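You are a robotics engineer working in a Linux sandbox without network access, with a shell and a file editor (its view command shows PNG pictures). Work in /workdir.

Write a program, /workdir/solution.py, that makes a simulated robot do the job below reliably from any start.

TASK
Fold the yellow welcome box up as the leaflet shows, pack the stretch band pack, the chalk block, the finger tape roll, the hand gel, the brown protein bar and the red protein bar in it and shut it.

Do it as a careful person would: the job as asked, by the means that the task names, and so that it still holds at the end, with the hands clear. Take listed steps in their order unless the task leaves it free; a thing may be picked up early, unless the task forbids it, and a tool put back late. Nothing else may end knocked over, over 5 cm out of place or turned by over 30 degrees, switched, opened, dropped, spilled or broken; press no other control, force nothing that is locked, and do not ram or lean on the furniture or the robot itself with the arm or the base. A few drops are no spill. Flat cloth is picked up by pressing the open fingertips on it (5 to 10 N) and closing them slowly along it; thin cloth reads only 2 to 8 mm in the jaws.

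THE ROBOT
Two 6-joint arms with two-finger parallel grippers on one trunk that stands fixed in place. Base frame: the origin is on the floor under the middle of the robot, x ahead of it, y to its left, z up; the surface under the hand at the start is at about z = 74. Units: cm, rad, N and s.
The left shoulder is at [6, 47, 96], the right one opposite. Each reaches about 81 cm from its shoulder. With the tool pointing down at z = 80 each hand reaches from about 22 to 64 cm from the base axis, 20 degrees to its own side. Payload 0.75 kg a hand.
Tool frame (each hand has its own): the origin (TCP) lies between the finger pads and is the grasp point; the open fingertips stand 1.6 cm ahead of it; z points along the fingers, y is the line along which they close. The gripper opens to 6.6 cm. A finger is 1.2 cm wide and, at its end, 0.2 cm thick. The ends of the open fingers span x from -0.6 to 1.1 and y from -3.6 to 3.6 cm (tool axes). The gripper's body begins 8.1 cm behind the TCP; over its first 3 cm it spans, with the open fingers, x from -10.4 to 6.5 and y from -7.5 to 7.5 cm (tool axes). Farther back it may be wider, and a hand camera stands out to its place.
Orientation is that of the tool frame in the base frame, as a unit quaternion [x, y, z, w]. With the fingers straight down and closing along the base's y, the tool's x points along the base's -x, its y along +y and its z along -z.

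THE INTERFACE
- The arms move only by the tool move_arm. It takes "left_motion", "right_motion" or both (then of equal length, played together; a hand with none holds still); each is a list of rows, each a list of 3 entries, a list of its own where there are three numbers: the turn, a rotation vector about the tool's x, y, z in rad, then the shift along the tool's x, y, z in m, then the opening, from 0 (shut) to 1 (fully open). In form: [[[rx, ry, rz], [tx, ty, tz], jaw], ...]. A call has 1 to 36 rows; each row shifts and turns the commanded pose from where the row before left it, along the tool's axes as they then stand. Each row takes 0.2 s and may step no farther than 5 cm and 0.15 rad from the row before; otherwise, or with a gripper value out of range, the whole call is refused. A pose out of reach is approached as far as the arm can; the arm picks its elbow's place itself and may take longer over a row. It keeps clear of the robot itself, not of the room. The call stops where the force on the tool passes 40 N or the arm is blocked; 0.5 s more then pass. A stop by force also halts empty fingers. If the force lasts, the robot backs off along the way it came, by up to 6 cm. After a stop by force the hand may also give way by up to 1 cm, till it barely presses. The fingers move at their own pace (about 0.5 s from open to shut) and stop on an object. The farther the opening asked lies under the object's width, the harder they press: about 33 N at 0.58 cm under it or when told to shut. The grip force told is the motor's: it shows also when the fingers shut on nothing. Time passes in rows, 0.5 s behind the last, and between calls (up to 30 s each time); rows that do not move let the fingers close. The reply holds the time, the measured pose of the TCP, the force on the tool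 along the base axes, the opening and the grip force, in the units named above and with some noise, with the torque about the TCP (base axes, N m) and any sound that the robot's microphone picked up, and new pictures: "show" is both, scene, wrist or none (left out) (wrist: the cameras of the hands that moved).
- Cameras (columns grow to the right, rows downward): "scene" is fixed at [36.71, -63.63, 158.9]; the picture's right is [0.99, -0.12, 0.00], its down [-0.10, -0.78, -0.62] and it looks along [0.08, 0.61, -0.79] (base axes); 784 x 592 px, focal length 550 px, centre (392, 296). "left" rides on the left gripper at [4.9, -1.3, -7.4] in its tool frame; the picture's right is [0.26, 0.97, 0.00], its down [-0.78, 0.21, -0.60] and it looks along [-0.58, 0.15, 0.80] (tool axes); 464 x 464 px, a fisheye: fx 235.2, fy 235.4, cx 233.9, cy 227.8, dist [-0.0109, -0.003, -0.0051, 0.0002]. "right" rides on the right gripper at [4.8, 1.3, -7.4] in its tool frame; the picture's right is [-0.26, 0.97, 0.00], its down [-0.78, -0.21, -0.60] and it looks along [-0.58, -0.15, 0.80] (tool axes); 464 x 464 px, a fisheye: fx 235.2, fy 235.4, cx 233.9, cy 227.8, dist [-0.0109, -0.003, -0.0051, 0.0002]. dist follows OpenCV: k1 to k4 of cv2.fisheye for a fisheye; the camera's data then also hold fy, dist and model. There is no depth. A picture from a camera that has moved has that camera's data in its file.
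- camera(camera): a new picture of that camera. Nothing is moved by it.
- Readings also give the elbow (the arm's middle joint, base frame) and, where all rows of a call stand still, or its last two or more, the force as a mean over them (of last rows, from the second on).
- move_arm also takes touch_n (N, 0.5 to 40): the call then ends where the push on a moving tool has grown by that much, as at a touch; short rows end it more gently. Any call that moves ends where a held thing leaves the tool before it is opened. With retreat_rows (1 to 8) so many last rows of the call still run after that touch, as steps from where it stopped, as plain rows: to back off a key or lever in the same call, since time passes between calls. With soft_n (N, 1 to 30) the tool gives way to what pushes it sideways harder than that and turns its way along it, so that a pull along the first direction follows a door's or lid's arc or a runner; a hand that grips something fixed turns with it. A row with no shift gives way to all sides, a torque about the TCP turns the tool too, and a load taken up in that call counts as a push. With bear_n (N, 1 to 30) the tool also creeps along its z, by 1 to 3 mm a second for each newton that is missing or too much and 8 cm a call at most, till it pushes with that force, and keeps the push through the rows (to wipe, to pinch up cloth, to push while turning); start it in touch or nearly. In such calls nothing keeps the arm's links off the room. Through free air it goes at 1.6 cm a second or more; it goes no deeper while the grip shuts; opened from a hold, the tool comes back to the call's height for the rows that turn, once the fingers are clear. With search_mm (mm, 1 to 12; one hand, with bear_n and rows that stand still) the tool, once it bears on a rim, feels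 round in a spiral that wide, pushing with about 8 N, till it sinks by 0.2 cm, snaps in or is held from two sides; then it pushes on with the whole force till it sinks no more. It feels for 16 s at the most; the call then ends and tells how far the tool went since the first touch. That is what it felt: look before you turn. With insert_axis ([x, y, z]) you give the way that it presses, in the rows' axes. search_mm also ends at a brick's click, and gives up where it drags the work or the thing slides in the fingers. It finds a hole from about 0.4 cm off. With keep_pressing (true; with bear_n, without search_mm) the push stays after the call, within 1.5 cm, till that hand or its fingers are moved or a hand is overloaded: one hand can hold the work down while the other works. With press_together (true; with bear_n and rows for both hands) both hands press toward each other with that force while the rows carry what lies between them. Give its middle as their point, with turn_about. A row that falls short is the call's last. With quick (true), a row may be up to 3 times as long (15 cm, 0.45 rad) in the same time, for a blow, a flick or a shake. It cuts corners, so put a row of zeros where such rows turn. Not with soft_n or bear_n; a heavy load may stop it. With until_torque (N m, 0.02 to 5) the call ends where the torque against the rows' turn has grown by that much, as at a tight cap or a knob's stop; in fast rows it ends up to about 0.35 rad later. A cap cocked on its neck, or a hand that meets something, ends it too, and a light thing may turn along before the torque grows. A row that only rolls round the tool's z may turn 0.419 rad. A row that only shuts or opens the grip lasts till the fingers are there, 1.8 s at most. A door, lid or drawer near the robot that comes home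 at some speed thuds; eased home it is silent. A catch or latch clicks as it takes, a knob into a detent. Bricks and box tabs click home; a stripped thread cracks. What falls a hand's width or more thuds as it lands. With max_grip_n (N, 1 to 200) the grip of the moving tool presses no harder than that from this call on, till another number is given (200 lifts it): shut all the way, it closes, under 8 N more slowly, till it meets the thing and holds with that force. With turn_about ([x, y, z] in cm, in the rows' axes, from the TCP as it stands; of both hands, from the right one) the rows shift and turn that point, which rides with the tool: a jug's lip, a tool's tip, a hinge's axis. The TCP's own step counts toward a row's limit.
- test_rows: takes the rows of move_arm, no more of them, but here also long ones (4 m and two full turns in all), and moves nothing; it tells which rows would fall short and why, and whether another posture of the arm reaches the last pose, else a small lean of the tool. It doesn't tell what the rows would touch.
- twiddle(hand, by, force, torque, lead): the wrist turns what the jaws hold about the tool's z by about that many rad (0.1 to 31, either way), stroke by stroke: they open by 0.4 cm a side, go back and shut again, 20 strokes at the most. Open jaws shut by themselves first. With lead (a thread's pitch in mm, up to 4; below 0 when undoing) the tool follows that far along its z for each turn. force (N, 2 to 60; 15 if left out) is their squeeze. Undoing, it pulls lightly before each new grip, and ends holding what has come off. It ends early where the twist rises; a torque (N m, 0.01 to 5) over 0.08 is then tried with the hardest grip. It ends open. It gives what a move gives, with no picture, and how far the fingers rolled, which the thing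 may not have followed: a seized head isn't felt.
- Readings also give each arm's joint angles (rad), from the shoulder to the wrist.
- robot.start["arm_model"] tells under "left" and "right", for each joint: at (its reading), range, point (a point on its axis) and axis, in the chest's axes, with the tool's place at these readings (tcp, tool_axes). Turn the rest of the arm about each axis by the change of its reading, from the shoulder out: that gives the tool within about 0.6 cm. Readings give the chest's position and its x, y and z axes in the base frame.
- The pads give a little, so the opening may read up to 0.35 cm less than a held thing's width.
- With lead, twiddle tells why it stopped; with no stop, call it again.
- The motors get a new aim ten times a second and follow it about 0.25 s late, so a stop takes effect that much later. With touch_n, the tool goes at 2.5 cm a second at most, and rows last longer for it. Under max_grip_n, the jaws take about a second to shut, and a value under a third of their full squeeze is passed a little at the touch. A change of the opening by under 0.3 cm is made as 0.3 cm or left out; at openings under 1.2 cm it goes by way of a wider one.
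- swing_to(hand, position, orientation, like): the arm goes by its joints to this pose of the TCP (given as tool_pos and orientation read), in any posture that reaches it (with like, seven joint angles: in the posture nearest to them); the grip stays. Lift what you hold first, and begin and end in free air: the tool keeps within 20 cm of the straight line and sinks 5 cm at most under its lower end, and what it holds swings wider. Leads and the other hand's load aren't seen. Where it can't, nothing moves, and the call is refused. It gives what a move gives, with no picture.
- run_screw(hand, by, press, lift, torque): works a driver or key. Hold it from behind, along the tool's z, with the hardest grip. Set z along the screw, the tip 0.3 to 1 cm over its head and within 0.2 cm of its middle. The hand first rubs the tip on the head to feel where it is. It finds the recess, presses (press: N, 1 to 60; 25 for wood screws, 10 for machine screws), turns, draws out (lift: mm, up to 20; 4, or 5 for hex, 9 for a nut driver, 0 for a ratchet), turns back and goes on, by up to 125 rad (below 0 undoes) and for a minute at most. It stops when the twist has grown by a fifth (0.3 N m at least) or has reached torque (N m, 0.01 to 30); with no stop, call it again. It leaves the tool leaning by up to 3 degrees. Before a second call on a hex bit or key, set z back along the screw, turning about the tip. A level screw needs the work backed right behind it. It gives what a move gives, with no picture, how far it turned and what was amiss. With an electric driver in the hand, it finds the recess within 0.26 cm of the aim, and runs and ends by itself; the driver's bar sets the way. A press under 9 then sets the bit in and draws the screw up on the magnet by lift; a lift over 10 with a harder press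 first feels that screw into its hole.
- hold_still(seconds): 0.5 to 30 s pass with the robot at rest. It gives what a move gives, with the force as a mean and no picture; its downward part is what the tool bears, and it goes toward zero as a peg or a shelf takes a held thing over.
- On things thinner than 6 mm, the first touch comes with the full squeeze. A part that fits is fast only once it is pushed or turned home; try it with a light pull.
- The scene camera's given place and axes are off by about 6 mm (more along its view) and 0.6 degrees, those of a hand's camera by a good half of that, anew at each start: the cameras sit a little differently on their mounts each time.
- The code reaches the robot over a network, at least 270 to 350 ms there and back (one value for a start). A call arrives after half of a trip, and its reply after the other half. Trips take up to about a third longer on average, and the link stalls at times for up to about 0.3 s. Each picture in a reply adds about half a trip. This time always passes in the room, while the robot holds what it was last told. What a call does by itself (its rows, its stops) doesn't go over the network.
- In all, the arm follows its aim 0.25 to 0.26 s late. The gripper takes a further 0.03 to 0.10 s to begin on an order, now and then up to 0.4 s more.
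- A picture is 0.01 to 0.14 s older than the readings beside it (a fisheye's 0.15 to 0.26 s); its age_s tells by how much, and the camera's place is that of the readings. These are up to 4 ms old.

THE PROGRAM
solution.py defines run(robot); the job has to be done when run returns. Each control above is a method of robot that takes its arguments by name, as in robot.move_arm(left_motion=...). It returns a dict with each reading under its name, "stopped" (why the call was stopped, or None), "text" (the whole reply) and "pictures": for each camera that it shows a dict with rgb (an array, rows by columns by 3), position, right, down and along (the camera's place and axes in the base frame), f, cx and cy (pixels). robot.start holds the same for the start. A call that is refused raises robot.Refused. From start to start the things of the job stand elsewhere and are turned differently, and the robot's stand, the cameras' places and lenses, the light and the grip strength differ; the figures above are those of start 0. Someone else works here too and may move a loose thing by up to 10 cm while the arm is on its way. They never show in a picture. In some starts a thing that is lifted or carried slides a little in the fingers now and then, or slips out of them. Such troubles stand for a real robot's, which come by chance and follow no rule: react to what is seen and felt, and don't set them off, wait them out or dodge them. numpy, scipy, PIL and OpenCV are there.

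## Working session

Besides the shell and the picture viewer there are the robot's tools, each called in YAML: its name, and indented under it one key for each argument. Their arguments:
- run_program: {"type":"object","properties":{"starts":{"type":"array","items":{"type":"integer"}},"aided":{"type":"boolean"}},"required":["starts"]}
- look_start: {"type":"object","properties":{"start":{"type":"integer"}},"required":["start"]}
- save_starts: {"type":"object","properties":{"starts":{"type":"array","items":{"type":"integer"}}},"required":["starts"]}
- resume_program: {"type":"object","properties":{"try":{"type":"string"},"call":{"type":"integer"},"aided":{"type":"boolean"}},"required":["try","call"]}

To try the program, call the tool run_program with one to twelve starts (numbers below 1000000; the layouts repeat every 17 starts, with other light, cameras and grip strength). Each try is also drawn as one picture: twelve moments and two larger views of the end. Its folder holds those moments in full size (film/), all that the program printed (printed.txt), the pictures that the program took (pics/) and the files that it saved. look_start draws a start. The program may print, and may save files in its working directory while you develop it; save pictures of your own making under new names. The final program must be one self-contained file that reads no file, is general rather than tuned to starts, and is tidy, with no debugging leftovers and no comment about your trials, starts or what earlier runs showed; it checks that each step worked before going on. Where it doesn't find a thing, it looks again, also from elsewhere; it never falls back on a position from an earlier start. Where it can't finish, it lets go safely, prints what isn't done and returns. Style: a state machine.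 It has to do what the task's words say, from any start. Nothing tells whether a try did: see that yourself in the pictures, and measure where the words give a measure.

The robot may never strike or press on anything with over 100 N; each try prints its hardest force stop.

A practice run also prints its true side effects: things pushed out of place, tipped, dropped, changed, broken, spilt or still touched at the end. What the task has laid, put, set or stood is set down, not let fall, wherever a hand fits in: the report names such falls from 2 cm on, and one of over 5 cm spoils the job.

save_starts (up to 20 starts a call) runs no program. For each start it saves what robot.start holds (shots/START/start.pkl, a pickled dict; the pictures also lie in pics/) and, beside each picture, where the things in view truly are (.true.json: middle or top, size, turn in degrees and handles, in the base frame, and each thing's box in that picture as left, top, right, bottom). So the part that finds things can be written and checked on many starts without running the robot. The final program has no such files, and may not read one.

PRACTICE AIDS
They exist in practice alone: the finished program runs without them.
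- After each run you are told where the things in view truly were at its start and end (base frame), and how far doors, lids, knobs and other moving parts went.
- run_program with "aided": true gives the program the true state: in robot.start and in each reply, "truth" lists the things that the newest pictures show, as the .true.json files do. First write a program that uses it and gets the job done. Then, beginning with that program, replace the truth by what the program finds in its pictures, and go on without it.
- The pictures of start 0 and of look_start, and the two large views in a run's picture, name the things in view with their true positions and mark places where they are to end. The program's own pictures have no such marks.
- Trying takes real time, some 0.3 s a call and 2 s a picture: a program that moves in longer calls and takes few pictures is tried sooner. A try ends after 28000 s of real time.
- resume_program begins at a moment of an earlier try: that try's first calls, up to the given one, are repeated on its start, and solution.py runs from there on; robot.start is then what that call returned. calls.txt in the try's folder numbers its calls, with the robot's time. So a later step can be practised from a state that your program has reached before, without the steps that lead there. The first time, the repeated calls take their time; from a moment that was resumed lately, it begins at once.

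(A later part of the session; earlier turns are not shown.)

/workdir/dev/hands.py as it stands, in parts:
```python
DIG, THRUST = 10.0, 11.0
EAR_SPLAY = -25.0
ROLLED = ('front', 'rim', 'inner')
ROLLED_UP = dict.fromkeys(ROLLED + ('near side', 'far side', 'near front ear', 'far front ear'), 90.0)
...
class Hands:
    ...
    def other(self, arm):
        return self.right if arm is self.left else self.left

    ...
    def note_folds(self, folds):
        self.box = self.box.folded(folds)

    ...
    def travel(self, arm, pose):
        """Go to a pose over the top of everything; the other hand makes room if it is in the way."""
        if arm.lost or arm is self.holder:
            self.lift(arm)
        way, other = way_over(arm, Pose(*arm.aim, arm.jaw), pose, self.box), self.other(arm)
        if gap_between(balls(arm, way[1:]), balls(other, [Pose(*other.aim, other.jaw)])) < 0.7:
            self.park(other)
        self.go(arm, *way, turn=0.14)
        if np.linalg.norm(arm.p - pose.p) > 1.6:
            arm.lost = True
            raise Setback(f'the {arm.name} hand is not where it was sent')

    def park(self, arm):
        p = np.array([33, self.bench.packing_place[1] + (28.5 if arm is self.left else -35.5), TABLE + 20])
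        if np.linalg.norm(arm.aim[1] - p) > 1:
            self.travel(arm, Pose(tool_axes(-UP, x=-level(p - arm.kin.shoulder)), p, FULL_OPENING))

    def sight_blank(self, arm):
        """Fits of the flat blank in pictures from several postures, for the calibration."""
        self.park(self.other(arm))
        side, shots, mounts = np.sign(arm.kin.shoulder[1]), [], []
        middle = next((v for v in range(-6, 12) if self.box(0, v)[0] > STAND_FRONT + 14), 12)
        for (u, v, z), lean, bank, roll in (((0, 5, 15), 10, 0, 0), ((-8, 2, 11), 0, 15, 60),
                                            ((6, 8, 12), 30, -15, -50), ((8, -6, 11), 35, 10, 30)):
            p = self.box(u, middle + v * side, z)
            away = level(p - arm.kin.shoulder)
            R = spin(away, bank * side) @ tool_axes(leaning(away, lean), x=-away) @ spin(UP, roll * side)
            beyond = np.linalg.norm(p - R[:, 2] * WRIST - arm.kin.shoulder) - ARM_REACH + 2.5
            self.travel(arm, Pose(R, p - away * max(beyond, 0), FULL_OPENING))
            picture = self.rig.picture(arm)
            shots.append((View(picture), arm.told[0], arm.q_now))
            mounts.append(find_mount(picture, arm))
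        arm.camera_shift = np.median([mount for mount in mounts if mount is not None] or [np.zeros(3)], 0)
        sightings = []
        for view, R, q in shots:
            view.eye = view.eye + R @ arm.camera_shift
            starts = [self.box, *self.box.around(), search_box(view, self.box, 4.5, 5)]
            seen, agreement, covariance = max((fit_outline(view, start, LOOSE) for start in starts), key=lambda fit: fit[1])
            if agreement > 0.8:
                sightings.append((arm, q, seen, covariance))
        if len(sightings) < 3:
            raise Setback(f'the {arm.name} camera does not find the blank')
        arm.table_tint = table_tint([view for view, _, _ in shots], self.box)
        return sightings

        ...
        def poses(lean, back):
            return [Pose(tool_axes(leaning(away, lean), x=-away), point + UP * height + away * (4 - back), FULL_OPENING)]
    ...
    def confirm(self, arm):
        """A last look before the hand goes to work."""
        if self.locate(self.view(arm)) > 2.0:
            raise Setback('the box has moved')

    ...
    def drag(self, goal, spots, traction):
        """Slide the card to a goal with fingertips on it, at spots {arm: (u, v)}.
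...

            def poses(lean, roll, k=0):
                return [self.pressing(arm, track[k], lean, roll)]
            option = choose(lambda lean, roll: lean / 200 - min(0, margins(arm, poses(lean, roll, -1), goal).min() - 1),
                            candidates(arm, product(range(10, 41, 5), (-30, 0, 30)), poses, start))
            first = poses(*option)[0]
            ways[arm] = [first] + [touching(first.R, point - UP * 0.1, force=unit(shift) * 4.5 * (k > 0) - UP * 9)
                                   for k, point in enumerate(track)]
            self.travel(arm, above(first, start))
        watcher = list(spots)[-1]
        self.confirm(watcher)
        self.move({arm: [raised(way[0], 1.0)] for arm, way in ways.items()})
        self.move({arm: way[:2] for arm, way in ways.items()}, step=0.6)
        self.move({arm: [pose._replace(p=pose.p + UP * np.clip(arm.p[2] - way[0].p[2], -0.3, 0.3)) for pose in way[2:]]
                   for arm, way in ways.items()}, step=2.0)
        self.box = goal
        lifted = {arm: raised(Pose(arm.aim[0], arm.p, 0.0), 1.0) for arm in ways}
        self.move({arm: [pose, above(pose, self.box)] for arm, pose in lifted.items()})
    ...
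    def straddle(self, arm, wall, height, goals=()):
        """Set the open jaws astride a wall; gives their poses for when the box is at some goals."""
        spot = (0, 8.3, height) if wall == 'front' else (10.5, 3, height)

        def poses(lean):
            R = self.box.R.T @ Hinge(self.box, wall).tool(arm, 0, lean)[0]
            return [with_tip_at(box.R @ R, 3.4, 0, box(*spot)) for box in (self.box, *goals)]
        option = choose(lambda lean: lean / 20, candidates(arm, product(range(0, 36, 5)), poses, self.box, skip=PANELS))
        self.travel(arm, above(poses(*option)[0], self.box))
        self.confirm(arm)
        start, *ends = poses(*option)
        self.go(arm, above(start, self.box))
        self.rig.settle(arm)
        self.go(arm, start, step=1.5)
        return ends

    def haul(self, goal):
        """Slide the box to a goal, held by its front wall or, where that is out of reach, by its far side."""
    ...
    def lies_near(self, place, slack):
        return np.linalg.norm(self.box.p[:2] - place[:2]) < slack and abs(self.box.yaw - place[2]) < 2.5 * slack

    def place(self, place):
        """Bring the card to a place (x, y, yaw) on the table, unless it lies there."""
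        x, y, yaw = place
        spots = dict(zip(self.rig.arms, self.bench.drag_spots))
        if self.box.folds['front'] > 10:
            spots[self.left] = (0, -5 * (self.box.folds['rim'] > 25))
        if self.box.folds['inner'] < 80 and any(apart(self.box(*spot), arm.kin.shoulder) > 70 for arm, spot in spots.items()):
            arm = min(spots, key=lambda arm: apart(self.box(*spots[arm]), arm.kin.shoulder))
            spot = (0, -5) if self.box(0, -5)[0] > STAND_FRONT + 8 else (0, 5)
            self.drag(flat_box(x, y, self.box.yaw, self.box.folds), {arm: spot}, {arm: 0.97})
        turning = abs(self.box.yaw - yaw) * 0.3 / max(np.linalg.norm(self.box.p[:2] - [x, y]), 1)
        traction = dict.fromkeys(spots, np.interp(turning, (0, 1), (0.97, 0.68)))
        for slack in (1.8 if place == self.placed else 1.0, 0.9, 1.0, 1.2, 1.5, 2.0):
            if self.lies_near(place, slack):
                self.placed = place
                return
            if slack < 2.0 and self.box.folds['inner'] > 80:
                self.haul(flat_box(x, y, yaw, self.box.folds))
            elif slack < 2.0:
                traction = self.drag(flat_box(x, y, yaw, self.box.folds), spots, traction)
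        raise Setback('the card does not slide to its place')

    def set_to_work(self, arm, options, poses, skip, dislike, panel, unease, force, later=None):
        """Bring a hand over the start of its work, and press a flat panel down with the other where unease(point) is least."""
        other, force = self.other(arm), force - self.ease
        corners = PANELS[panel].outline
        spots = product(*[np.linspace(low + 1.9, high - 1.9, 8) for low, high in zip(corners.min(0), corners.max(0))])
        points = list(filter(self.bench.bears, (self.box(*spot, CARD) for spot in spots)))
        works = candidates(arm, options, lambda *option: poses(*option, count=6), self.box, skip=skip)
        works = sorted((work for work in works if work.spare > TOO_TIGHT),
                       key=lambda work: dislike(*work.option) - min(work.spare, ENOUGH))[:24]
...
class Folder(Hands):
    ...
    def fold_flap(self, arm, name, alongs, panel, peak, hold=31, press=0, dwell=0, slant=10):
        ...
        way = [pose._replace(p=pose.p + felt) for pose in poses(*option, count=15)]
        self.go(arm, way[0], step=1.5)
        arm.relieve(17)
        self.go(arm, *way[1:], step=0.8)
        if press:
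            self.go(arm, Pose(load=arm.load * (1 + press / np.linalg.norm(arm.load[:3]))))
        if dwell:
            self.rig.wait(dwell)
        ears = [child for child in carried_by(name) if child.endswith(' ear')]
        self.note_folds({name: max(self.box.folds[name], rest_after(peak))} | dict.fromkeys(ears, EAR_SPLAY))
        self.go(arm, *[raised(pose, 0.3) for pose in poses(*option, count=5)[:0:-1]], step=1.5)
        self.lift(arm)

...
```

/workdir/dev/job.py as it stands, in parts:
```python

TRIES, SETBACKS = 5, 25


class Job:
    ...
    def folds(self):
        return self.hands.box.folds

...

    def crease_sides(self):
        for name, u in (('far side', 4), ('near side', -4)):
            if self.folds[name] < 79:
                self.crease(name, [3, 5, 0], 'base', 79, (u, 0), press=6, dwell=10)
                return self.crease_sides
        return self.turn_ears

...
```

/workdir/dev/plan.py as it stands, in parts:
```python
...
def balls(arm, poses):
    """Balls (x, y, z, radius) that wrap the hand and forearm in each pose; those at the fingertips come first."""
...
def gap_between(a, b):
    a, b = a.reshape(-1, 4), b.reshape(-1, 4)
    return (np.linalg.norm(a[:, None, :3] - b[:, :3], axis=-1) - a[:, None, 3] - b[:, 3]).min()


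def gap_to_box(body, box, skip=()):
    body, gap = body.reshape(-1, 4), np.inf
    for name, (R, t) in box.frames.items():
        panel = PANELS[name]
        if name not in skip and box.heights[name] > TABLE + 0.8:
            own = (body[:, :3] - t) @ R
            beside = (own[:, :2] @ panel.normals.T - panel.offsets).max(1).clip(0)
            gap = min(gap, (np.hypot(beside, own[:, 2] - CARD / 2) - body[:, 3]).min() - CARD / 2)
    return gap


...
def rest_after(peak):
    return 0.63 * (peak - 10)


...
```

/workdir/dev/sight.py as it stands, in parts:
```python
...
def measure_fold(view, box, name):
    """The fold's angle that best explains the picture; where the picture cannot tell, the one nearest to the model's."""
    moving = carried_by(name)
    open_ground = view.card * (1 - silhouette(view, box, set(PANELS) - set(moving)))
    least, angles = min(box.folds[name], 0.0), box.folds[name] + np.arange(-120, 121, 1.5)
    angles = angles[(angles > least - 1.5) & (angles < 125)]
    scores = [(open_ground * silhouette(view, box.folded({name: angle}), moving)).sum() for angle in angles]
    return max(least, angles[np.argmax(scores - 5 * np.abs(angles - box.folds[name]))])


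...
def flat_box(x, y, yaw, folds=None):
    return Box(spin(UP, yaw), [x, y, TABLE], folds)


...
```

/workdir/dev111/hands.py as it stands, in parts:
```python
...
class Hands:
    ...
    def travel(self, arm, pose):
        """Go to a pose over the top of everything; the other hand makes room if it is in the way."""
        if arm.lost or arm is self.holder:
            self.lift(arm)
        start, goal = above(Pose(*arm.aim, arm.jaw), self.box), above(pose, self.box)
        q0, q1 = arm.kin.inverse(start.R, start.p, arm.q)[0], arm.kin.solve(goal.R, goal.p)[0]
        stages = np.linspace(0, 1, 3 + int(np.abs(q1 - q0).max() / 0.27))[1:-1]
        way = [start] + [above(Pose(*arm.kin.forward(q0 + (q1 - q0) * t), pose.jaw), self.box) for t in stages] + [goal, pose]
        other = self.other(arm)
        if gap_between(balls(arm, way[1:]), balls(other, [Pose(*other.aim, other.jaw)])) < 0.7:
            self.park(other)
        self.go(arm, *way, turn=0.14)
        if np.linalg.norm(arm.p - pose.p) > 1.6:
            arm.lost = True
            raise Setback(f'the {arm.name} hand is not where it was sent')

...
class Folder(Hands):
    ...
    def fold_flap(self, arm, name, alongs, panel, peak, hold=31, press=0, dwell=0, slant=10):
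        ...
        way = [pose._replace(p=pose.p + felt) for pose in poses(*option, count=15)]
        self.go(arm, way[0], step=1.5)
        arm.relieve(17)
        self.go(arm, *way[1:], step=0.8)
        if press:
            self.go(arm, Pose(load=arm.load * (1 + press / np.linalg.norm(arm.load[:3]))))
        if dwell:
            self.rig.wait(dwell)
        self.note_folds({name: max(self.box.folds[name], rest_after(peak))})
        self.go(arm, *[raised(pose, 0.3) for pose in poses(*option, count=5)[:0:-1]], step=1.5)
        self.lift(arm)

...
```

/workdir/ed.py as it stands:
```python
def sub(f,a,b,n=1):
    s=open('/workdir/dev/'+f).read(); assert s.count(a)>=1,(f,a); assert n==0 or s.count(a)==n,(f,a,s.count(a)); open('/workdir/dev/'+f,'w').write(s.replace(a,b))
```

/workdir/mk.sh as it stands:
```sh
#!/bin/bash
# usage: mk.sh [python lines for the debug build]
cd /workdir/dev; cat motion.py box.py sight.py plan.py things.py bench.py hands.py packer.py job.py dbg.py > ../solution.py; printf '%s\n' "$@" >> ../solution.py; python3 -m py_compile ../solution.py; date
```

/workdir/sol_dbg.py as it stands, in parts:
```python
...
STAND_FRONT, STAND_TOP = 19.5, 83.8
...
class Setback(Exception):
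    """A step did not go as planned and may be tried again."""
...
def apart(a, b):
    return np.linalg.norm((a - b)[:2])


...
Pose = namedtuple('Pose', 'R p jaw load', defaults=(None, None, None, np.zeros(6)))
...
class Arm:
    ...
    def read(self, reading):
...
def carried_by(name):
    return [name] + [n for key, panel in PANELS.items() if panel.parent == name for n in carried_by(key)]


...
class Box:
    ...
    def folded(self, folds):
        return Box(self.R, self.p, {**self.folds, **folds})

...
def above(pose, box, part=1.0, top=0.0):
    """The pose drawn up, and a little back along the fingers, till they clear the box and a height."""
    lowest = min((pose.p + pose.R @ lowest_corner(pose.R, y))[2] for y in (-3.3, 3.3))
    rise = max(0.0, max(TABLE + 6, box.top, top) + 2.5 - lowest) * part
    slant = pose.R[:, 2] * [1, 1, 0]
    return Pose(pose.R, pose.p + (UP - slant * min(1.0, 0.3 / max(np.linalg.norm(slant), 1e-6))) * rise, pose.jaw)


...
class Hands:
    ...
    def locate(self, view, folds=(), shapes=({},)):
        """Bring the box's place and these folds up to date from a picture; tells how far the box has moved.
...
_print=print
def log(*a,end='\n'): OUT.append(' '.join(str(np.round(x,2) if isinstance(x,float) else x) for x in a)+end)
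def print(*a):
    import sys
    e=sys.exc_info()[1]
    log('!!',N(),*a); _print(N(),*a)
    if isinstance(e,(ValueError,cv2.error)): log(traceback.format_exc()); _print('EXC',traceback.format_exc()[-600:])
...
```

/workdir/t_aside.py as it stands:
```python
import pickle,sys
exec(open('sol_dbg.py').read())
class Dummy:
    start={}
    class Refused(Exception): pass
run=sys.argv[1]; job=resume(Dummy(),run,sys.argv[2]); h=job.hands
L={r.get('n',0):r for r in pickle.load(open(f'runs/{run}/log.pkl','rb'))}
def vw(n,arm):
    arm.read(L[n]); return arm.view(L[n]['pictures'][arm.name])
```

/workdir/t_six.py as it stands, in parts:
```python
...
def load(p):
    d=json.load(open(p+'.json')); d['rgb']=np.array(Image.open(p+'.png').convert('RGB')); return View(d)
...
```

resume_program:
  try: "118_start6"
  call: 163
  aided: true

```text
start 6: the program ran to its end; ended at 387 s after 15 calls; force stops 0; side effects: none; picture: runs/120_start6/film.png
truly, at the start (base frame, cm): yellow welcome box middle [27.8, -27.5, 74.1], turned 130.0 degrees; stretch band pack middle [58.0, 0.4, 75.0], turned -52.0 degrees; yellow welcome box inside top [27.7, -27.6, 74.3], turned 130.0 degrees; chalk block middle [53.7, -7.7, 75.1], turned -145.0 degrees; finger tape roll middle [64.0, -9.6, 75.2], turned -128.0 degrees; hand gel middle [52.1, -18.4, 75.0], turned -43.0 degrees; brown protein bar middle [38.8, -1.3, 74.9], turned -34.0 degrees; red protein bar middle [45.5, 1.5, 74.9], turned -38.0 degrees; yellow welcome box left side middle [36.4, -37.7, 74.1], turned to 0.0 degrees (shut 90.0, open 0.0); yellow welcome box left front ear middle [45.0, -30.5, 74.1], turned to -0.0 degrees (shut 90.0, open 0.0); box leaflet middle [59.5, -46.1, 87.3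], turned -146.0 degrees; yellow welcome box left back ear middle [27.8, -45.0, 74.1], turned to 0.0 degrees (shut 90.0, open 0.0); yellow welcome box front wall middle [36.5, -20.1, 74.1], turned to -0.0 degrees (shut 90.0, open 0.0); yellow welcome box right front ear middle [27.8, -10.0, 74.1], turned to -0.0 degrees (shut 90.0, open 0.0); yellow welcome box back wall middle [19.0, -34.8, 74.1], turned to -0.0 degrees (shut 90.0, open 0.0); yellow welcome box wall top middle [38.9, -18.1, 74.1], turned to -0.0 degrees (shut 90.0, open 0.0)
truly, at the end (base frame, cm): yellow welcome box middle [27.8, -27.5, 74.1], turned 130.0 degrees; stretch band pack middle [69.4, 35.3, 75.0], turned 44.0 degrees; yellow welcome box inside top [27.7, -27.6, 74.3], turned 130.0 degrees; chalk block middle [39.4, -73.7, 75.1], turned 136.0 degrees; finger tape roll middle [34.4, -69.4, 75.2], turned 159.0 degrees; hand gel middle [29.7, -64.7, 75.0], turned -44.0 degrees; brown protein bar middle [61.3, 27.3, 74.9], turned 46.0 degrees; red protein bar middle [52.6, 18.8, 74.9], turned 46.0 degrees; yellow welcome box left side middle [36.4, -37.7, 74.1], turned to 0.0 degrees (shut 90.0, open 0.0); yellow welcome box left back ear middle [27.8, -45.0, 74.1], turned to 0.0 degrees (shut 90.0, open 0.0); yellow welcome box left front ear middle [45.0, -30.5, 74.1], turned to -0.0 degrees (shut 90.0, open 0.0); yellow welcome box back wall middle [19.0, -34.8, 74.1], turned to -0.0 degrees (shut 90.0, open 0.0); yellow welcome box front wall middle [36.5, -20.1, 74.1], turned to -0.0 degrees (shut 90.0, open 0.0); yellow welcome box left lid wing middle [18.4, -51.5, 74.1], turned to 0.0 degrees (shut 90.0, open 0.0); yellow welcome box wall top middle [38.9, -18.1, 74.1], turned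 to -0.0 degrees (shut 90.0, open 0.0); box leaflet middle [59.5, -46.1, 87.3], turned -146.0 degrees
truly, parts that move: yellow welcome box left side turns from 90 (shut) to 0 (open) degrees: 0 at the start, 0 to 0 on the way, 0 at the end; yellow welcome box left front ear turns from 90 (shut) to 0 (open) degrees: -0 at the start, -0 to -0 on the way, -0 at the end; yellow welcome box left back ear turns from 90 (shut) to 0 (open) degrees: 0 at the start, 0 to 0 on the way, 0 at the end; yellow welcome box front wall turns from 90 (shut) to 0 (open) degrees: -0 at the start, -0 to -0 on the way, -0 at the end; yellow welcome box right front ear turns from 90 (shut) to 0 (open) degrees: -0 at the start, -0 to -0 on the way, -0 at the end; yellow welcome box back wall turns from 90 (shut) to 0 (open) degrees: -0 at the start, -0 to -0 on the way, -0 at the end; yellow welcome box wall top turns from 90 (shut) to 0 (open) degrees: -0 at the start, -0 to -0 on the way, -0 at the end; yellow welcome box left lid wing turns from 90 (shut) to 0 (open) degrees: 0 at the start, 0 to 0 on the way, 0 at the end
#164 fetch_blank: a place is out of reach
#169 fetch_blank: a place is out of reach
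#174 fetch_blank: a place is out of reach
#176 Not done: the box is not folded up; the stretch band pack is not packed; the chalk block is not packed; the finger tape roll is not packed; the hand gel is not packed; the brown protein bar is not packed; the red protein bar is not packed; the lid is not shut
```

```bash
cd /workdir && python3 - <<'E'
from ed import sub
sub('hands.py',"""            self.travel(arm, above(first, start))
        watcher""","""        for arm, way in ways.items():
            self.travel(arm, above(way[0], start))
        watcher""")
s=open('dev/hands.py').read()
a=s.index("    def place(self, place):"); b=s.index("    def set_to_work(")
s=s[:a]+'''    def pull(self, goal):
        """Slide the card toward a goal with one fingertip on its floor, which does not set its heading."""
        spot = (0, -5) if self.box(0, -5)[0] > STAND_FRONT + 8 else (0, 5)
        arm = min(self.rig.arms, key=lambda arm: apart(self.box(*spot), arm.kin.shoulder))
        self.drag(flat_box(*goal.p[:2], self.box.yaw, goal.folds), {arm: spot}, {arm: 0.97})

    def place(self, place):
        """Bring the card to a place (x, y, yaw) on the table, unless it lies there."""
        spots = dict(zip(self.rig.arms, self.bench.drag_spots))
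        if self.box.folds['front'] > 10:
            spots[self.left] = (0, -5 * (self.box.folds['rim'] > 25))
        traction = None
        for slack in (1.8 if place == self.placed else 1.0, 0.9, 1.0, 1.2, 1.5):
            goal = flat_box(*place, self.box.folds)
            turning = abs(self.box.yaw - goal.yaw) * 0.3 / max(apart(self.box.p, goal.p), 1)
            if self.lies_near(place, slack):
                break
            if self.box.folds['inner'] > 80:
                self.haul(goal)
                continue
            try:
                traction = self.drag(goal, spots, traction or dict.fromkeys(spots, np.interp(turning, (0, 1), (0.97, 0.68))))
            except OutOfReach:
                self.pull(goal)
        if not self.lies_near(place, 2.0):
            raise Setback('the card does not slide to its place')
        self.placed = place

'''+s[b:]
open('dev/hands.py','w').write(s)
E
./mk.sh "RESUME=('118_start6','crease_sides')" "STOP_AT='raise_back'" "TRIES=3" "$(cat /tmp/scr.txt)"
```

```text
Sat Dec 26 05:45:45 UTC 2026
```

resume_program:
  try: "118_start6"
  call: 163
  aided: true

```text
start 6: the program ran to its end; ended at 1234 s after 358 calls; force stops 0; side effects: wb box lid is still touched; picture: runs/121_start6/film.png
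truly, at the start (base frame, cm): yellow welcome box middle [27.8, -27.5, 74.1], turned 130.0 degrees; stretch band pack middle [58.0, 0.4, 75.0], turned -52.0 degrees; yellow welcome box inside top [27.7, -27.6, 74.3], turned 130.0 degrees; chalk block middle [53.7, -7.7, 75.1], turned -145.0 degrees; finger tape roll middle [64.0, -9.6, 75.2], turned -128.0 degrees; hand gel middle [52.1, -18.4, 75.0], turned -43.0 degrees; brown protein bar middle [38.8, -1.3, 74.9], turned -34.0 degrees; red protein bar middle [45.5, 1.5, 74.9], turned -38.0 degrees; yellow welcome box left side middle [36.4, -37.7, 74.1], turned to 0.0 degrees (shut 90.0, open 0.0); yellow welcome box left front ear middle [45.0, -30.5, 74.1], turned to -0.0 degrees (shut 90.0, open 0.0); box leaflet middle [59.5, -46.1, 87.3], turned -146.0 degrees; yellow welcome box left back ear middle [27.8, -45.0, 74.1], turned to 0.0 degrees (shut 90.0, open 0.0); yellow welcome box front wall middle [36.5, -20.1, 74.1], turned to -0.0 degrees (shut 90.0, open 0.0); yellow welcome box right front ear middle [27.8, -10.0, 74.1], turned to -0.0 degrees (shut 90.0, open 0.0); yellow welcome box back wall middle [19.0, -34.8, 74.1], turned to -0.0 degrees (shut 90.0, open 0.0); yellow welcome box wall top middle [38.9, -18.1, 74.1], turned to -0.0 degrees (shut 90.0, open 0.0)
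truly, at the end (base frame, cm): yellow welcome box middle [53.1, -16.3, 74.2], turned 75.0 degrees; yellow welcome box inside top [52.9, -16.3, 74.3], turned 75.0 degrees; finger tape roll middle [34.4, -69.4, 75.2], turned 159.0 degrees; hand gel middle [29.7, -64.7, 75.0], turned -44.0 degrees; red protein bar middle [52.6, 18.8, 74.9], turned 46.0 degrees; yellow welcome box left lid wing middle [28.6, -20.4, 76.3], turned to 92.6 degrees (shut 90.0, open 0.0); yellow welcome box lid middle [31.5, -10.7, 74.1], turned to 0.1 degrees (shut 90.0, open 0.0); yellow welcome box back wall middle [42.0, -13.5, 74.1], turned to -0.1 degrees (shut 90.0, open 0.0); yellow welcome box left back ear middle [43.0, -21.6, 76.9], turned to 87.6 degrees (shut 90.0, open 0.0); yellow welcome box lid flap middle [22.8, -8.5, 76.3], turned to 67.5 degrees (shut 90.0, open 0.0); yellow welcome box right lid wing middle [33.7, -0.9, 76.3], turned to 94.1 degrees (shut 90.0, open 0.0); yellow welcome box right back ear middle [46.9, -6.8, 76.9], turned to 87.6 degrees (shut 90.0, open 0.0); yellow welcome box left side middle [50.4, -26.6, 76.9], turned to 91.0 degrees (shut 90.0, open 0.0); yellow welcome box right side middle [55.8, -6.0, 76.9], turned to 89.9 degrees (shut 90.0, open 0.0); yellow welcome box inner wall middle [60.8, -18.3, 77.0], turned to 93.6 degrees (shut 90.0, open 0.0); yellow welcome box wall top middle [61.2, -18.4, 79.7], turned to 85.6 degrees (shut 90.0, open 0.0)
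truly, parts that move: yellow welcome box left side turns from 90 (shut) to 0 (open) degrees: 0 at the start, 0 to 148.9 on the way, 91 at the end; yellow welcome box left front ear turns from 90 (shut) to 0 (open) degrees: -0 at the start, -36.4 to 150.2 on the way, 89.6 at the end; yellow welcome box left back ear turns from 90 (shut) to 0 (open) degrees: 0 at the start, -36.4 to 149.6 on the way, 87.6 at the end; yellow welcome box front wall turns from 90 (shut) to 0 (open) degrees: -0 at the start, -0.1 to 90.5 on the way, 89.5 at the end; yellow welcome box right front ear turns from 90 (shut) to 0 (open) degrees: -0 at the start, -31.4 to 146.7 on the way, 89.6 at the end; yellow welcome box back wall turns from 90 (shut) to 0 (open) degrees: -0 at the start, -0.2 to 5.4 on the way, -0.1 at the end; yellow welcome box wall top turns from 90 (shut) to 0 (open) degrees: -0 at the start, -0.2 to 97.3 on the way, 85.6 at the end; yellow welcome box left lid wing turns from 90 (shut) to 0 (open) degrees: 0 at the start, 0 to 155.3 on the way, 92.6 at the end
#286 turn_ears: the box is not seen as expected
#465 r as the arm can: row 1 (row 1: the arm can't take that pose from this posture; short by 0.0 cm and 0.052 rad)
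#465 crease_lid_flaps: an arm was stopped
```

```bash
cd /workdir && cut -c1-190 runs/121_start6/dbg.txt | sed 's/ [fn][bf]e=[89][0-9]//g; s/ [fn]s=[89][0-9]//g' | grep -v 'set_to_work [lr]' | grep -v 'start_flap' | grep -v ' drag [lr]' | grep -v 'choose drag' | grep -v 'turn_ear [lr]' | sed 's/ cal \([0-9.]*\) .*\[/ cal \1 [/' | sed -n 1,175p
```

```text
== MARK fetch_blank #163 t=354
#165   V [ 27.73 -27.66] -50.9 q 1.0 {} T 27.8 -27.5 -50/0 
#171   V [ 40.58 -15.48] -50.8 q 0.98 {} T 40.5 -15.0 -50/0 
#174   V [ 40.48 -15.58] -50.8 q 0.99 {} T 40.5 -15.0 -50/0 
#180   V [ 40.67 -14.18] -26.3 q 0.98 {} T 40.5 -13.7 -25/0 
#183   V [ 40.61 -14.25] -26.1 q 0.99 {} T 40.5 -13.7 -25/0 
#189   V [ 40.66 -15.29] -32.3 q 0.99 {} T 40.5 -14.8 -31/0 
#207 cal 11.47 0.99 0.99 0.99 0.99 0.99 0.99 0.99 0.99 0.99 0.99 0.99 0.99 0.96 0.99 0.97 0.99 0.97 0.98 0.97 0.97 0.99 0.97 0.98 0.98 0.99 0.99 0.99 0.99 0.98 0.99 0.99 0.99 0.99 0.99 0.99 
== MARK crease_sides #207 t=458
#207   choose set_to_work [0, 10, 0, 1, 12, 28, 30, 0] [0.72 2.21] 0.3s
#212   V [ 40.72 -15.42] -32.2 q 0.98 {} T 40.5 -14.8 -31/0 
#219 fold_flap r d [ 0.04 -0.4  -0.01] F [-1. -1.  8.] op 6.55 
#220 fold_flap r d [ 0.3  -0.11  0.66] F [ 6. -1. 12.] op 6.58 
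#221 fold_flap r d [ 0.14 -0.01  0.46] F [10.  1. 16.] op 6.60 
#223 fold_flap r d [ 0.05 -0.15  0.04] F [-7. -4.  1.] op 6.56 
#226   V [ 40.52 -15.2 ] -32.6 q 0.89 0.86 {'far side': 90} T 40.3 -14.7 -32/0 fbe=-17 ffe=-17
== MARK crease_sides2 #226 t=508
#226   choose set_to_work [3, 15, 35, 1, 45, 40, 60, 15] [1.49 1.46] 8.3s
#232   V [ 40.61 -15.09] -33.4 q 1.0 {} T 40.4 -14.9 -32/0 fbe=-17 ffe=-17
#240 fold_flap l d [-0.26  0.36 -0.07] F [-5.  9.  9.] op 6.60 
#241 fold_flap l d [-0.1   0.3   0.16] F [-13.  19.  14.] op 6.60 
#242 fold_flap l d [-0.02  0.27  0.05] F [-8.  9. 15.] op 6.60 
#244 fold_flap l d [0.09 0.02 0.11] F [ 7. -9. -3.] op 6.60 
#247   V [ 40.94 -15.61] -32.1 q 0.94 0.95 {'near side': 122} T 40.7 -15.3 -31/0 fbe=-17 ffe=-17 nbe=-15 nfe=-15
== MARK crease_sides3 #247 t=568
== MARK turn_ears #247 t=568
#251   V [ 40.69 -15.71] -31.4 q 0.56 0.22 0.19 0.32 0.15 0.38 {} T 40.8 -15.2 -31/0 fbe=-17 ffe=-17 nfe=-15
#257   V [ 41.16 -11.04] -31.2 q 0.61 0.62 0.35 0.62 0.61 0.34 {} T 40.9 -10.5 -30/0 fbe=-17 nbe=-15 nfe=-15
#257   choose set_to_work [0, 1, 23, 16, -30, 0] [6.66 1.54] 0.5s
#262   V [ 41.22 -11.15] -31.3 q 0.64 0.64 0.66 0.64 0.61 0.63 {} T 40.9 -10.5 -30/0 fbe=-17 ffe=-17 nfe=-15
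#264 grip_card r d [-0.21  0.06  0.03] F [ 6.  3. -3.] op 0.42 
#269   V [ 40.92 -10.9 ] -31.7 q 0.86 0.86 {'far back ear': 96} T 40.8 -10.5 -31/0 ffe=-17 nfe=-15
== MARK turn_ears2 #269 t=628
#269   choose set_to_work [0, -1, 38, 28, -60, 0] [0.35 0.57] 0.6s
#275   V [ 40.88 -10.92] -31.3 q 0.88 {} T 40.8 -10.5 -31/0 ffe=-17 nbe=-15 nfe=-15
#277 grip_card r d [ 0.03 -0.05 -0.09] F [ 2.  4. -3.] op 0.30 
#282   V [39.12 -6.55] -31.5 q 0.27 0.27 0.7 0.68 0.29 0.26 0.61 0.61 0.21 0.21 0.0 0.0 {'near back ear': 88} T 40.6 -10.4 -30/0 ffe=-17 nfe=-15
== MARK turn_ears3 #282 t=669
#286   V [39.12 -6.55] -31.5 q 0.2 0.18 0.15 0.19 0.14 0.19 {} T 40.7 -10.4 -30/0 nfe=-15
!! #286 turn_ears: the box is not seen as expected
#290   V [ 40.9  -10.41] -31.3 q 0.98 {} T 40.7 -10.4 -30/0 ffe=-17 nfe=-15
== MARK turn_ears4 #290 t=686
#293   V [ 40.85 -10.98] -31.1 q 0.54 0.54 0.21 0.45 0.44 0.46 {} T 40.7 -10.4 -30/0 ffe=-17 nfe=-15
#299   V [ 35.29 -14.9 ] -34.6 q 0.71 0.71 0.72 0.71 0.73 0.4 {} T 35.1 -14.6 -34/0 nfe=-15
#302   V [ 35.06 -14.98] -33.9 q 0.52 0.14 0.12 0.19 0.13 0.18 {} T 35.1 -14.6 -34/0 ffe=-17 nfe=-15
#308   V [ 36.38 -13.15] -35.4 q 0.77 {} T 36.2 -12.7 -35/0 nfe=-15
#308   choose set_to_work [5, -1, 19, 22, 0, 0] [1.44 0.49] 1.2s
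#313   V [ 36.47 -13.01] -35.4 q 0.84 {} T 36.2 -12.7 -35/0 ffe=-17 nfe=-15
#315 grip_card r d [-0.34 -0.08 -0.06] F [ 9.  7. -3.] op 0.23 
#320   V [ 36.17 -13.07] -36.3 q 0.77 0.79 {'far front ear': 88} T 36.0 -12.8 -35/0 nfe=-15
== MARK turn_ears5 #320 t=758
#320   choose set_to_work [5, -1, 25, 40, 60, 15] [2.11 1.46] 3.3s
#326   V [ 36.76 -13.71] -34.9 q 0.88 {} T 36.1 -12.8 -35/0 nfe=-15
#328 grip_card l d [-0.11 -0.05 -0.  ] F [-4.  4.  2.] op 0.34 
#333   V [ 36.22 -13.34] -36.8 q 0.97 0.98 {'near front ear': 88} T 36.1 -13.0 -36/0
== MARK turn_ears6 #333 t=804
== MARK raise_front #333 t=804
#337   V [ 36.14 -13.33] -36.0 q 0.6 0.16 0.12 0.19 0.23 0.21 {} T 36.1 -12.9 -36/0
#343   V [35.36 -8.75] -14.1 q 0.6 0.61 0.6 0.62 0.6 0.38 {} T 34.8 -8.4 -13/0
#346   V [34.95 -8.89] -13.0 q 0.52 0.2 0.12 0.21 0.32 0.11 {} T 34.8 -8.4 -13/0
#352   V [ 36.07 -10.9 ] -19.8 q 0.59 0.59 0.58 0.6 0.58 0.37 {} T 35.6 -10.5 -19/0
#352   choose set_to_work [0, 20, 10, 1, 25, 34, 0, 15] [1.88 1.96] 1.9s
#357   V [ 35.41 -10.56] -19.6 q 0.96 {} T 35.7 -10.5 -19/0
#364 fold_flap l d [ 0.05  0.32 -0.08] F [-5.  8.  9.] op 6.60 
#365 fold_flap l d [ 0.12 -0.07  0.14] F [-5. 13.  1.] op 6.60 
#366 fold_flap l d [ 0.15 -0.07  0.02] F [ 7. -8. -2.] op 6.59 
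#369   V [ 35.92 -10.89] -19.5 q 0.9 0.89 {'front': 42} T 35.6 -10.5 -19/0 front=44 inner=8 rim=6
== MARK roll_front #369 t=879
#373   V [ 36.05 -10.87] -19.5 q 0.55 0.55 0.54 0.54 0.55 0.27 {} T 35.7 -10.4 -19/0 front=43 inner=8 rim=6
#379   V [39.31 -1.44] -4.1 q 0.31 0.6 0.6 0.62 0.6 0.62 {} T 38.7 -1.0 -3/0 front=39 inner=7 rim=5
#382   V [39.07 -1.53] -3.4 q 0.54 0.54 0.54 0.54 0.52 0.31 {} T 38.7 -1.0 -3/0 front=39 inner=7 rim=5
#388   V [37.05 -3.59] 0.7 q 0.68 0.68 0.66 0.69 0.62 0.7 {} T 36.5 -3.3 2/0 front=39 inner=7 rim=5
#392   V [36.92 -3.71] 1.2 q 0.55 0.51 0.53 0.53 0.54 0.48 {} T 36.5 -3.3 2/0 front=39 inner=7 rim=5
#398   V [37.02 -3.03] 3.7 q 0.62 0.62 0.62 0.63 0.57 0.64 {} T 36.5 -2.7 5/0 front=39 rim=5
#398   choose set_to_work [0, 0, 17, 10, 0, 15] [3.95 1.85] 2.0s
#403   V [36.4 -2.8] 3.6 q 0.6 0.6 0.41 0.57 0.58 0.39 {} T 36.5 -2.7 5/0 inner=7 rim=5
#404 roll_front l d [0.14 0.01 0.18] F [-4.  3.  2.] op 0.00 
#406 roll_front l d [0.42 0.35 0.2 ] F [-4.  6. 14.] op 2.10 
#408 roll_front l d [-0.02  0.27 -0.33] F [ 2. -3.  7.] op 2.77 
#409 clamp_front l d [-0.34  0.35 -0.96] F [ 1. -2.  5.] op 2.78 
#410 clamp_front l d [0.23 0.04 0.14] F [-2.  2. -1.] op 0.85 
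#411 clamp_front l d [-0.06  0.08 -0.17] F [ 1. -2. 13.] op 0.86 
#412 clamp_front l d [-0.06  0.08 -0.17] F [-0. -1. 10.] op 0.86 
#413 clamp_front l d [-0.07  0.1  -0.18] F [ 2. -3.  8.] op 0.86 
#414 clamp_front l d [ 0.03  0.07 -0.05] F [-2.  3. -1.] op 6.60 
#418   V [36.59 -2.18] 3.6 q 0.58 0.57 0.99 0.99 0.87 0.92 0.83 0.84 {'front': 88, 'inner': 90} T 36.3 -1.9 4/0 front=90 inner=101 rim=78
== MARK lock_front #418 t=990
#420   V [36.52 -1.97] 3.4 q 0.96 {} T 36.3 -1.9 4/0 front=90 inner=101 rim=78
#421 press_rim l d [-0.   -0.18  0.27] F [ 1. -1.  2.] op 0.00 
#423 heard: click, click
#423 press_rim l d [ 0.08  0.2  -0.01] F [ 1. -1. 23.] op 0.00 
#424 press_rim l d [ 0.27  0.23 -0.18] F [-1.  0. -2.] op 0.00 
== MARK crease_lid_flaps #425 t=1002
#425   choose straddle [15] [2.29] 0.0s
#427   V [36.53 -2.06] 3.8 q 0.9 {} T 36.2 -1.8 5/0 front=90 inner=93 rim=86
#428 straddle l d [0.25 0.16 0.1 ] F [-2.  6.  0.] op 3.40 
#431 straddle l d [ 0.02 -0.03  0.08] F [-3.  4.  2.] op 3.40 
#432 haul l d [ 0.23 -0.05  0.11] F [-3.  3.  2.] op 0.88 
#433 haul l d [0.05 0.04 0.06] F [-8.  8.  1.] op 0.88 
#434 haul l d [ 0.04 -0.05  0.04] F [-6.  6.  1.] op 3.38 
#437   V [45.13 -2.63] -29.9 q 0.81 {} T 44.9 -2.5 -29/0 front=90 inner=94 rim=86
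#437   choose set_to_work [1, 10, 0, 1, 14, 34, -90, 0] [1.1  1.43] 1.6s
#442   V [45.13 -2.93] -29.3 q 1.0 {} T 44.9 -2.5 -29/0 inner=94
#450 fold_flap r d [-0.26 -0.1  -0.  ] F [-3. -2.  0.] op 6.60 
#451 fold_flap r d [0.29 0.49 0.32] F [-5. -7.  1.] op 6.60 
#453 fold_flap r d [-0.    0.08  0.18] F [ 3.  3. -3.] op 6.60 
#456   V [45.13 -2.88] -29.1 q 0.97 0.99 {'tuck': 70} T 44.9 -2.3 -29/0 tuck=68
== MARK crease_lid_flaps2 #456 t=1066
#456   choose straddle [25] [1.68] 0.0s
#458   V [45.47 -2.59] -29.1 q 0.94 {} T 44.9 -2.3 -29/0 front=90 inner=94 rim=86
#459 straddle r d [-0.26 -0.09  0.15] F [-10.  -7.   1.] op 3.43 
#462 straddle r d [-0.17  0.02 -0.  ] F [-9. -8.  2.] op 3.43 
#463 haul r d [0.12 0.16 0.14] F [-6. -5.  1.] op 0.22 
#464 haul r d [0.09 1.82 1.2 ] F [ 9.  6. -1.] op 1.15 
!! #465 r as the arm can: row 1 (row 1: the arm can't take that pose from this posture; short by 0.0 cm and 0.052 rad)
#465 haul r d [0. 0. 0.] F [-0.  0. -0.] op 3.35 
!! #465 crease_lid_flaps: an arm was stopped
#470   V [ 50.88 -16.84] -76.2 q 0.08 0.99 {} T 50.4 -16.4 -75/0 front=90 inner=94 rim=86
== MARK crease_lid_flaps3 #470 t=1096
#470   choose straddle [15] [1.12] 0.0s
#472   V [ 50.88 -16.82] -75.9 q 0.78 {} T 50.4 -16.4 -75/0 front=90 inner=94 rim=86 tuck=74
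#473 straddle r d [-0.05 -0.32 -0.09] F [-2.  0. -1.] op 3.38 
#476 straddle r d [-0.08 -0.08 -0.08] F [-7. -2.  2.] op 3.38 
#477 haul r d [ 0.14 -0.1  -0.12] F [-5. -2.  2.] op 0.22 
#478 haul r d [-0.05  0.03 -0.14] F [ 7.  3. -5.] op 0.22 
#479 haul r d [-0.04  0.06 -0.08] F [ 7.  3. -3.] op 3.41 
#482   V [ 53.55 -16.96] -105.0 q 0.98 {} T 53.0 -16.2 -104/0 front=90 inner=94 rim=86 tuck=68
#482   choose set_to_work [-1.8, 10, 0, 1, 11, 34, -30, 0] [3.18 1.78] 0.6s
#487   V [ 53.12 -16.71] -104.6 q 0.98 {} T 53.0 -16.2 -104/0 tuck=68
#495 fold_flap r d [-0.11 -0.23 -0.02] F [-4. -3.  7.] op 6.60 
#496 fold_flap r d [0.25 0.21 0.15] F [-1. -5.  4.] op 6.60 
#498 fold_flap r d [ 0.07  0.02 -0.05] F [ 3.  4. -3.] op 6.60 
#501   V [ 53.13 -16.65] -104.8 q 0.97 0.96 {'far wing': 96} T 53.0 -16.1 -104/0 fw=93 tuck=68
== MARK crease_lid_flaps4 #501 t=1166
#501   choose set_to_work [1.8, 10, 10, 1, 51, 16, 0, 15] [1.82 0.53] 17.3s
#508   V [ 53.01 -16.78] -105.3 q 0.87 {} T 53.1 -16.1 -104/0 fw=93 tuck=68
#515 fold_flap l d [ 0.05  0.49 -0.02] F [-5.  9. 10.] op 6.60 
#516 fold_flap l d [ 0.09 -0.14  0.08] F [-3.  9.  5.] op 6.59 
#518 fold_flap l d [ 0.12 -0.01 -0.07] F [  6. -10.  -3.] op 6.60 
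#521   V [ 53.26 -17.02] -105.5 q 0.82 0.86 {'near wing': 95} T 53.1 -16.3 -105/0 fw=93 nw=94 tuck=68
== MARK crease_lid_flaps5 #521 t=1233
== MARK raise_back #521 t=1233
```

View /workdir/runs/121_start6/film.png

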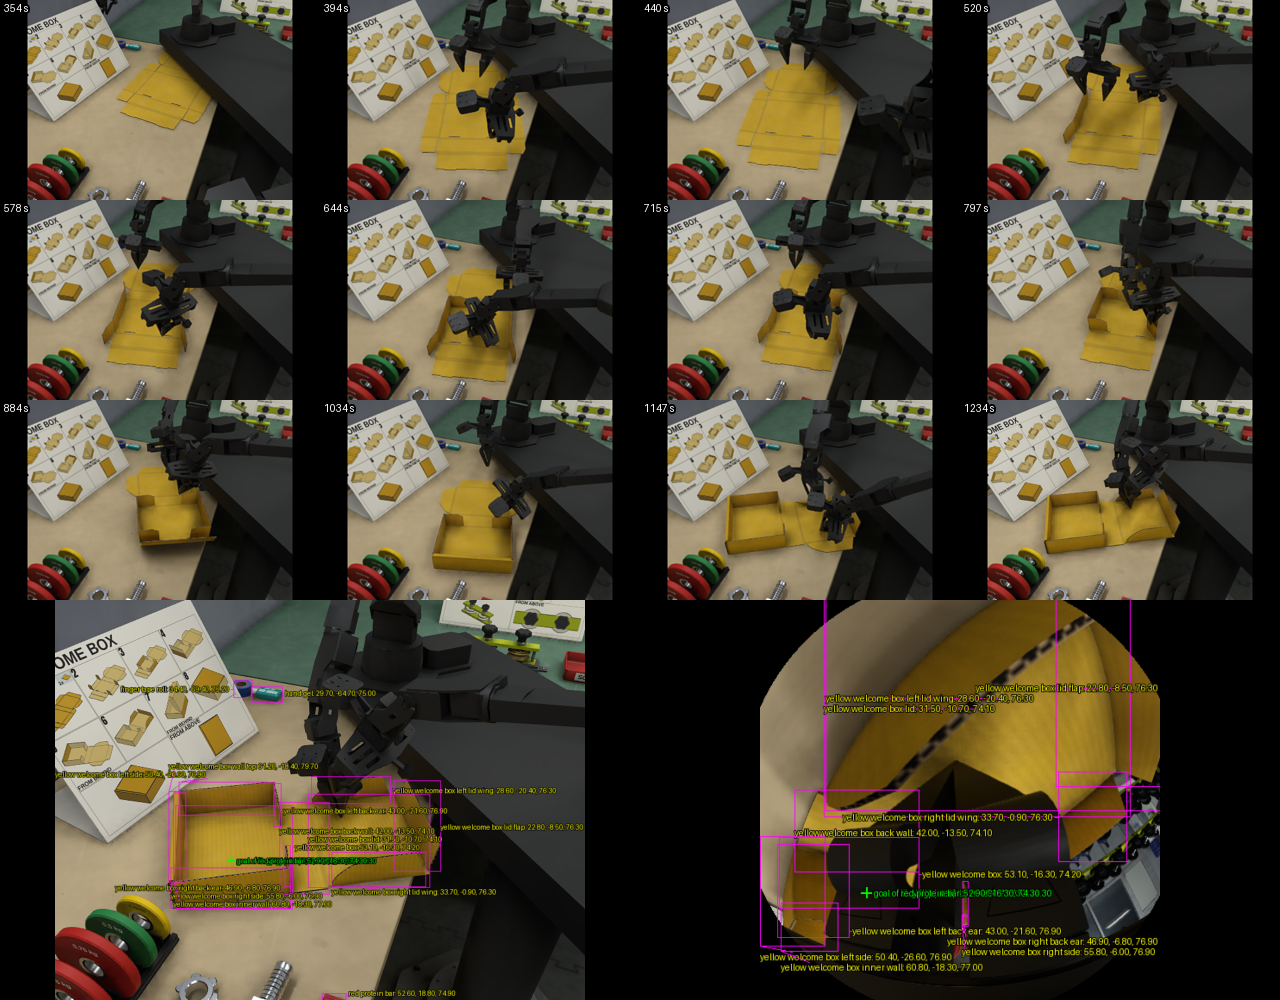

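```bash
cd /workdir && cp solution.py sol_dbg.py && cat > t_m.py <<'E'
import sys; sys.argv=['','121_start6','crease_sides3']
exec(open('t_aside.py').read())
v=vw(247,h.left); b0=h.box
for e in (0,-15,-25):
    h.box=b0.folded({'near side':90,'near front ear':e,'near back ear':e}); h.locate(v,['near side']); _print(e,h.box.folds['near side'],DBG['q'])
for n in (462,463,464,465): r=L[n]; _print(n,r['time_s'],r['right_tool_pos'],r['right_joint angles'],r['right_opening'],r['aim']['right'][1])
_print(h.right.kin.limits)
E
python3 t_m.py; sed -n '463,467p' runs/121_start6/calls.txt | cut -c1-200; python3 - <<'E'
import pickle
L={r.get('n',0):r for r in pickle.load(open('/workdir/runs/121_start6/log.pkl','rb'))}
print(L[464]['text'][:900])
E
```

```text
0 90.0 [np.float64(0.83), np.float64(0.85)]
-15 90.0 [np.float64(0.95), np.float64(0.95)]
-25 120.0 [np.float64(0.94), np.float64(0.94)]
462 1075.7 [55.36, -4.55, 79.39] [0.656, 1.016, 0.0, 0.871, 0.232, 0.859, -0.572] 3.43 [55.96 -5.33 79.43]
463 1078.8 [55.65, -4.4, 79.53] [0.656, 1.023, 0.0, 0.853, 0.23, 0.86, -0.569] 0.22 [55.96 -5.33 79.43]
464 1085.4 [53.41, -25.23, 80.51] [0.539, 0.597, 0.0, 1.665, -0.545, 0.576, 1.121] 1.15 [ 53.6  -27.84  79.43]
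465 1087.0 [53.32, -25.14, 80.48] [0.541, 0.597, 0.0, 1.667, -0.541, 0.576, 1.117] 3.35 [ 53.6  -27.84  79.43]
[[-3.05  3.05]
 [-1.82  1.22]
 [ 0.03  3.11]
 [-3.05  3.05]
 [-1.83  2.2 ]
 [-3.05  3.05]]
463 1078.8 s move_arm
464 1085.4 s move_arm
465 1087.0 s move_arm
466 1088.4 s move_arm
467 1089.4 s swing_to
time_s: 1085.4
left_tool_pos: [29.52, -14.24, 75.77]
left_orientation: [-0.157, 0.947, -0.273, 0.056]
left_wrist_force: [-0.4, -2.9, 33.2]
left_torque: [-0.5, -0.08, -0.07]
left_opening: 0.0
left_gripper_force: 22.0
left_joint angles: [1.204, 1.009, 0.0, 1.061, -0.002, 0.508, 1.534]
left_elbow: [16.23, 20.32, 107.01]
right_tool_pos: [53.41, -25.23, 80.51]
right_orientation: [0.081, 0.97, -0.014, 0.231]
right_wrist_force: [9.1, 5.6, -1.1]
right_torque: [0.39, -0.01, 0.83]
right_opening: 1.15
right_gripper_force: 17.6
right_joint angles: [0.539, 0.597, 0.0, 1.665, -0.545, 0.576, 1.121]
right_elbow: [24.71, -35.81, 117.51]
right joints allow a turn about the tool's z of: [1.92, -4.189]
chest position: [-0.02, 0.03, 96.0]
chest axes: [[1.0, 0.0, 0.0004], [0.0, 1.0, -0.0003], [-0.0004, 0.0003, 1.0]]
```

```bash
cd /workdir && python3 - <<'E'
from ed import sub
sub('hands.py',"""        ears = [child for child in carried_by(name) if child.endswith(' ear')]
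        self.note_folds({name: max(self.box.folds[name], rest_after(peak))} | dict.fromkeys(ears, EAR_SPLAY))
""","""        self.note_folds({name: max(self.box.folds[name], rest_after(peak))})
""")
sub('hands.py',"EAR_SPLAY = -25.0\n","")
sub('hands.py',""" A side splays its ears as it goes over.\"\"\"""","\"\"\"")
sub('job.py',"TRIES, SETBACKS = 5, 25\n","TRIES, SETBACKS = 5, 25\nEAR_SPLAY = -20.0\n")
sub('job.py',"""    def crease_sides(self):
""","""    def crease_sides(self):
        \"\"\"A side has to go far over, and that leaves its ears splayed outward.\"\"\"
""")
sub('job.py',"""press=6, dwell=10)
""","""press=6, dwell=10)
                self.hands.note_folds(dict.fromkeys(carried_by(name)[1:], EAR_SPLAY))
""")
sub('sight.py',"(angles < 125)","(angles < 104)")
sub('hands.py',"""        self.travel(arm, above(poses(*option)[0], self.box))
        self.confirm(arm)
        start, *ends = poses(*option)
""","""        other = self.other(arm)
        if other is self.holder or gap_to_hand(balls(arm, poses(*option)), other) < 2.0:
            self.park(other)
        self.travel(arm, above(poses(*option)[0], self.box))
        self.confirm(arm)
        start, *ends = poses(*option)
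""")
sub('hands.py',"if gap_between(balls(arm, way[1:]), balls(other, [Pose(*other.aim, other.jaw)])) < 0.7:","if gap_to_hand(balls(arm, way[1:]), other) < 0.7:")
sub('plan.py',"def gap_to_box(",'''def gap_to_hand(body, arm):
    return gap_between(body, balls(arm, [Pose(*arm.aim, arm.jaw)]))


def gap_to_box(''')
sub('hands.py',"""        self.drag(flat_box(*goal.p[:2], self.box.yaw, goal.folds), {arm: spot}""","""        self.park(self.other(arm))
        self.drag(flat_box(*goal.p[:2], self.box.yaw, goal.folds), {arm: spot}""")
E
./mk.sh "RESUME=('121_start6','raise_back')" "TRIES=3"
```

```text
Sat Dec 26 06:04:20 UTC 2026
```

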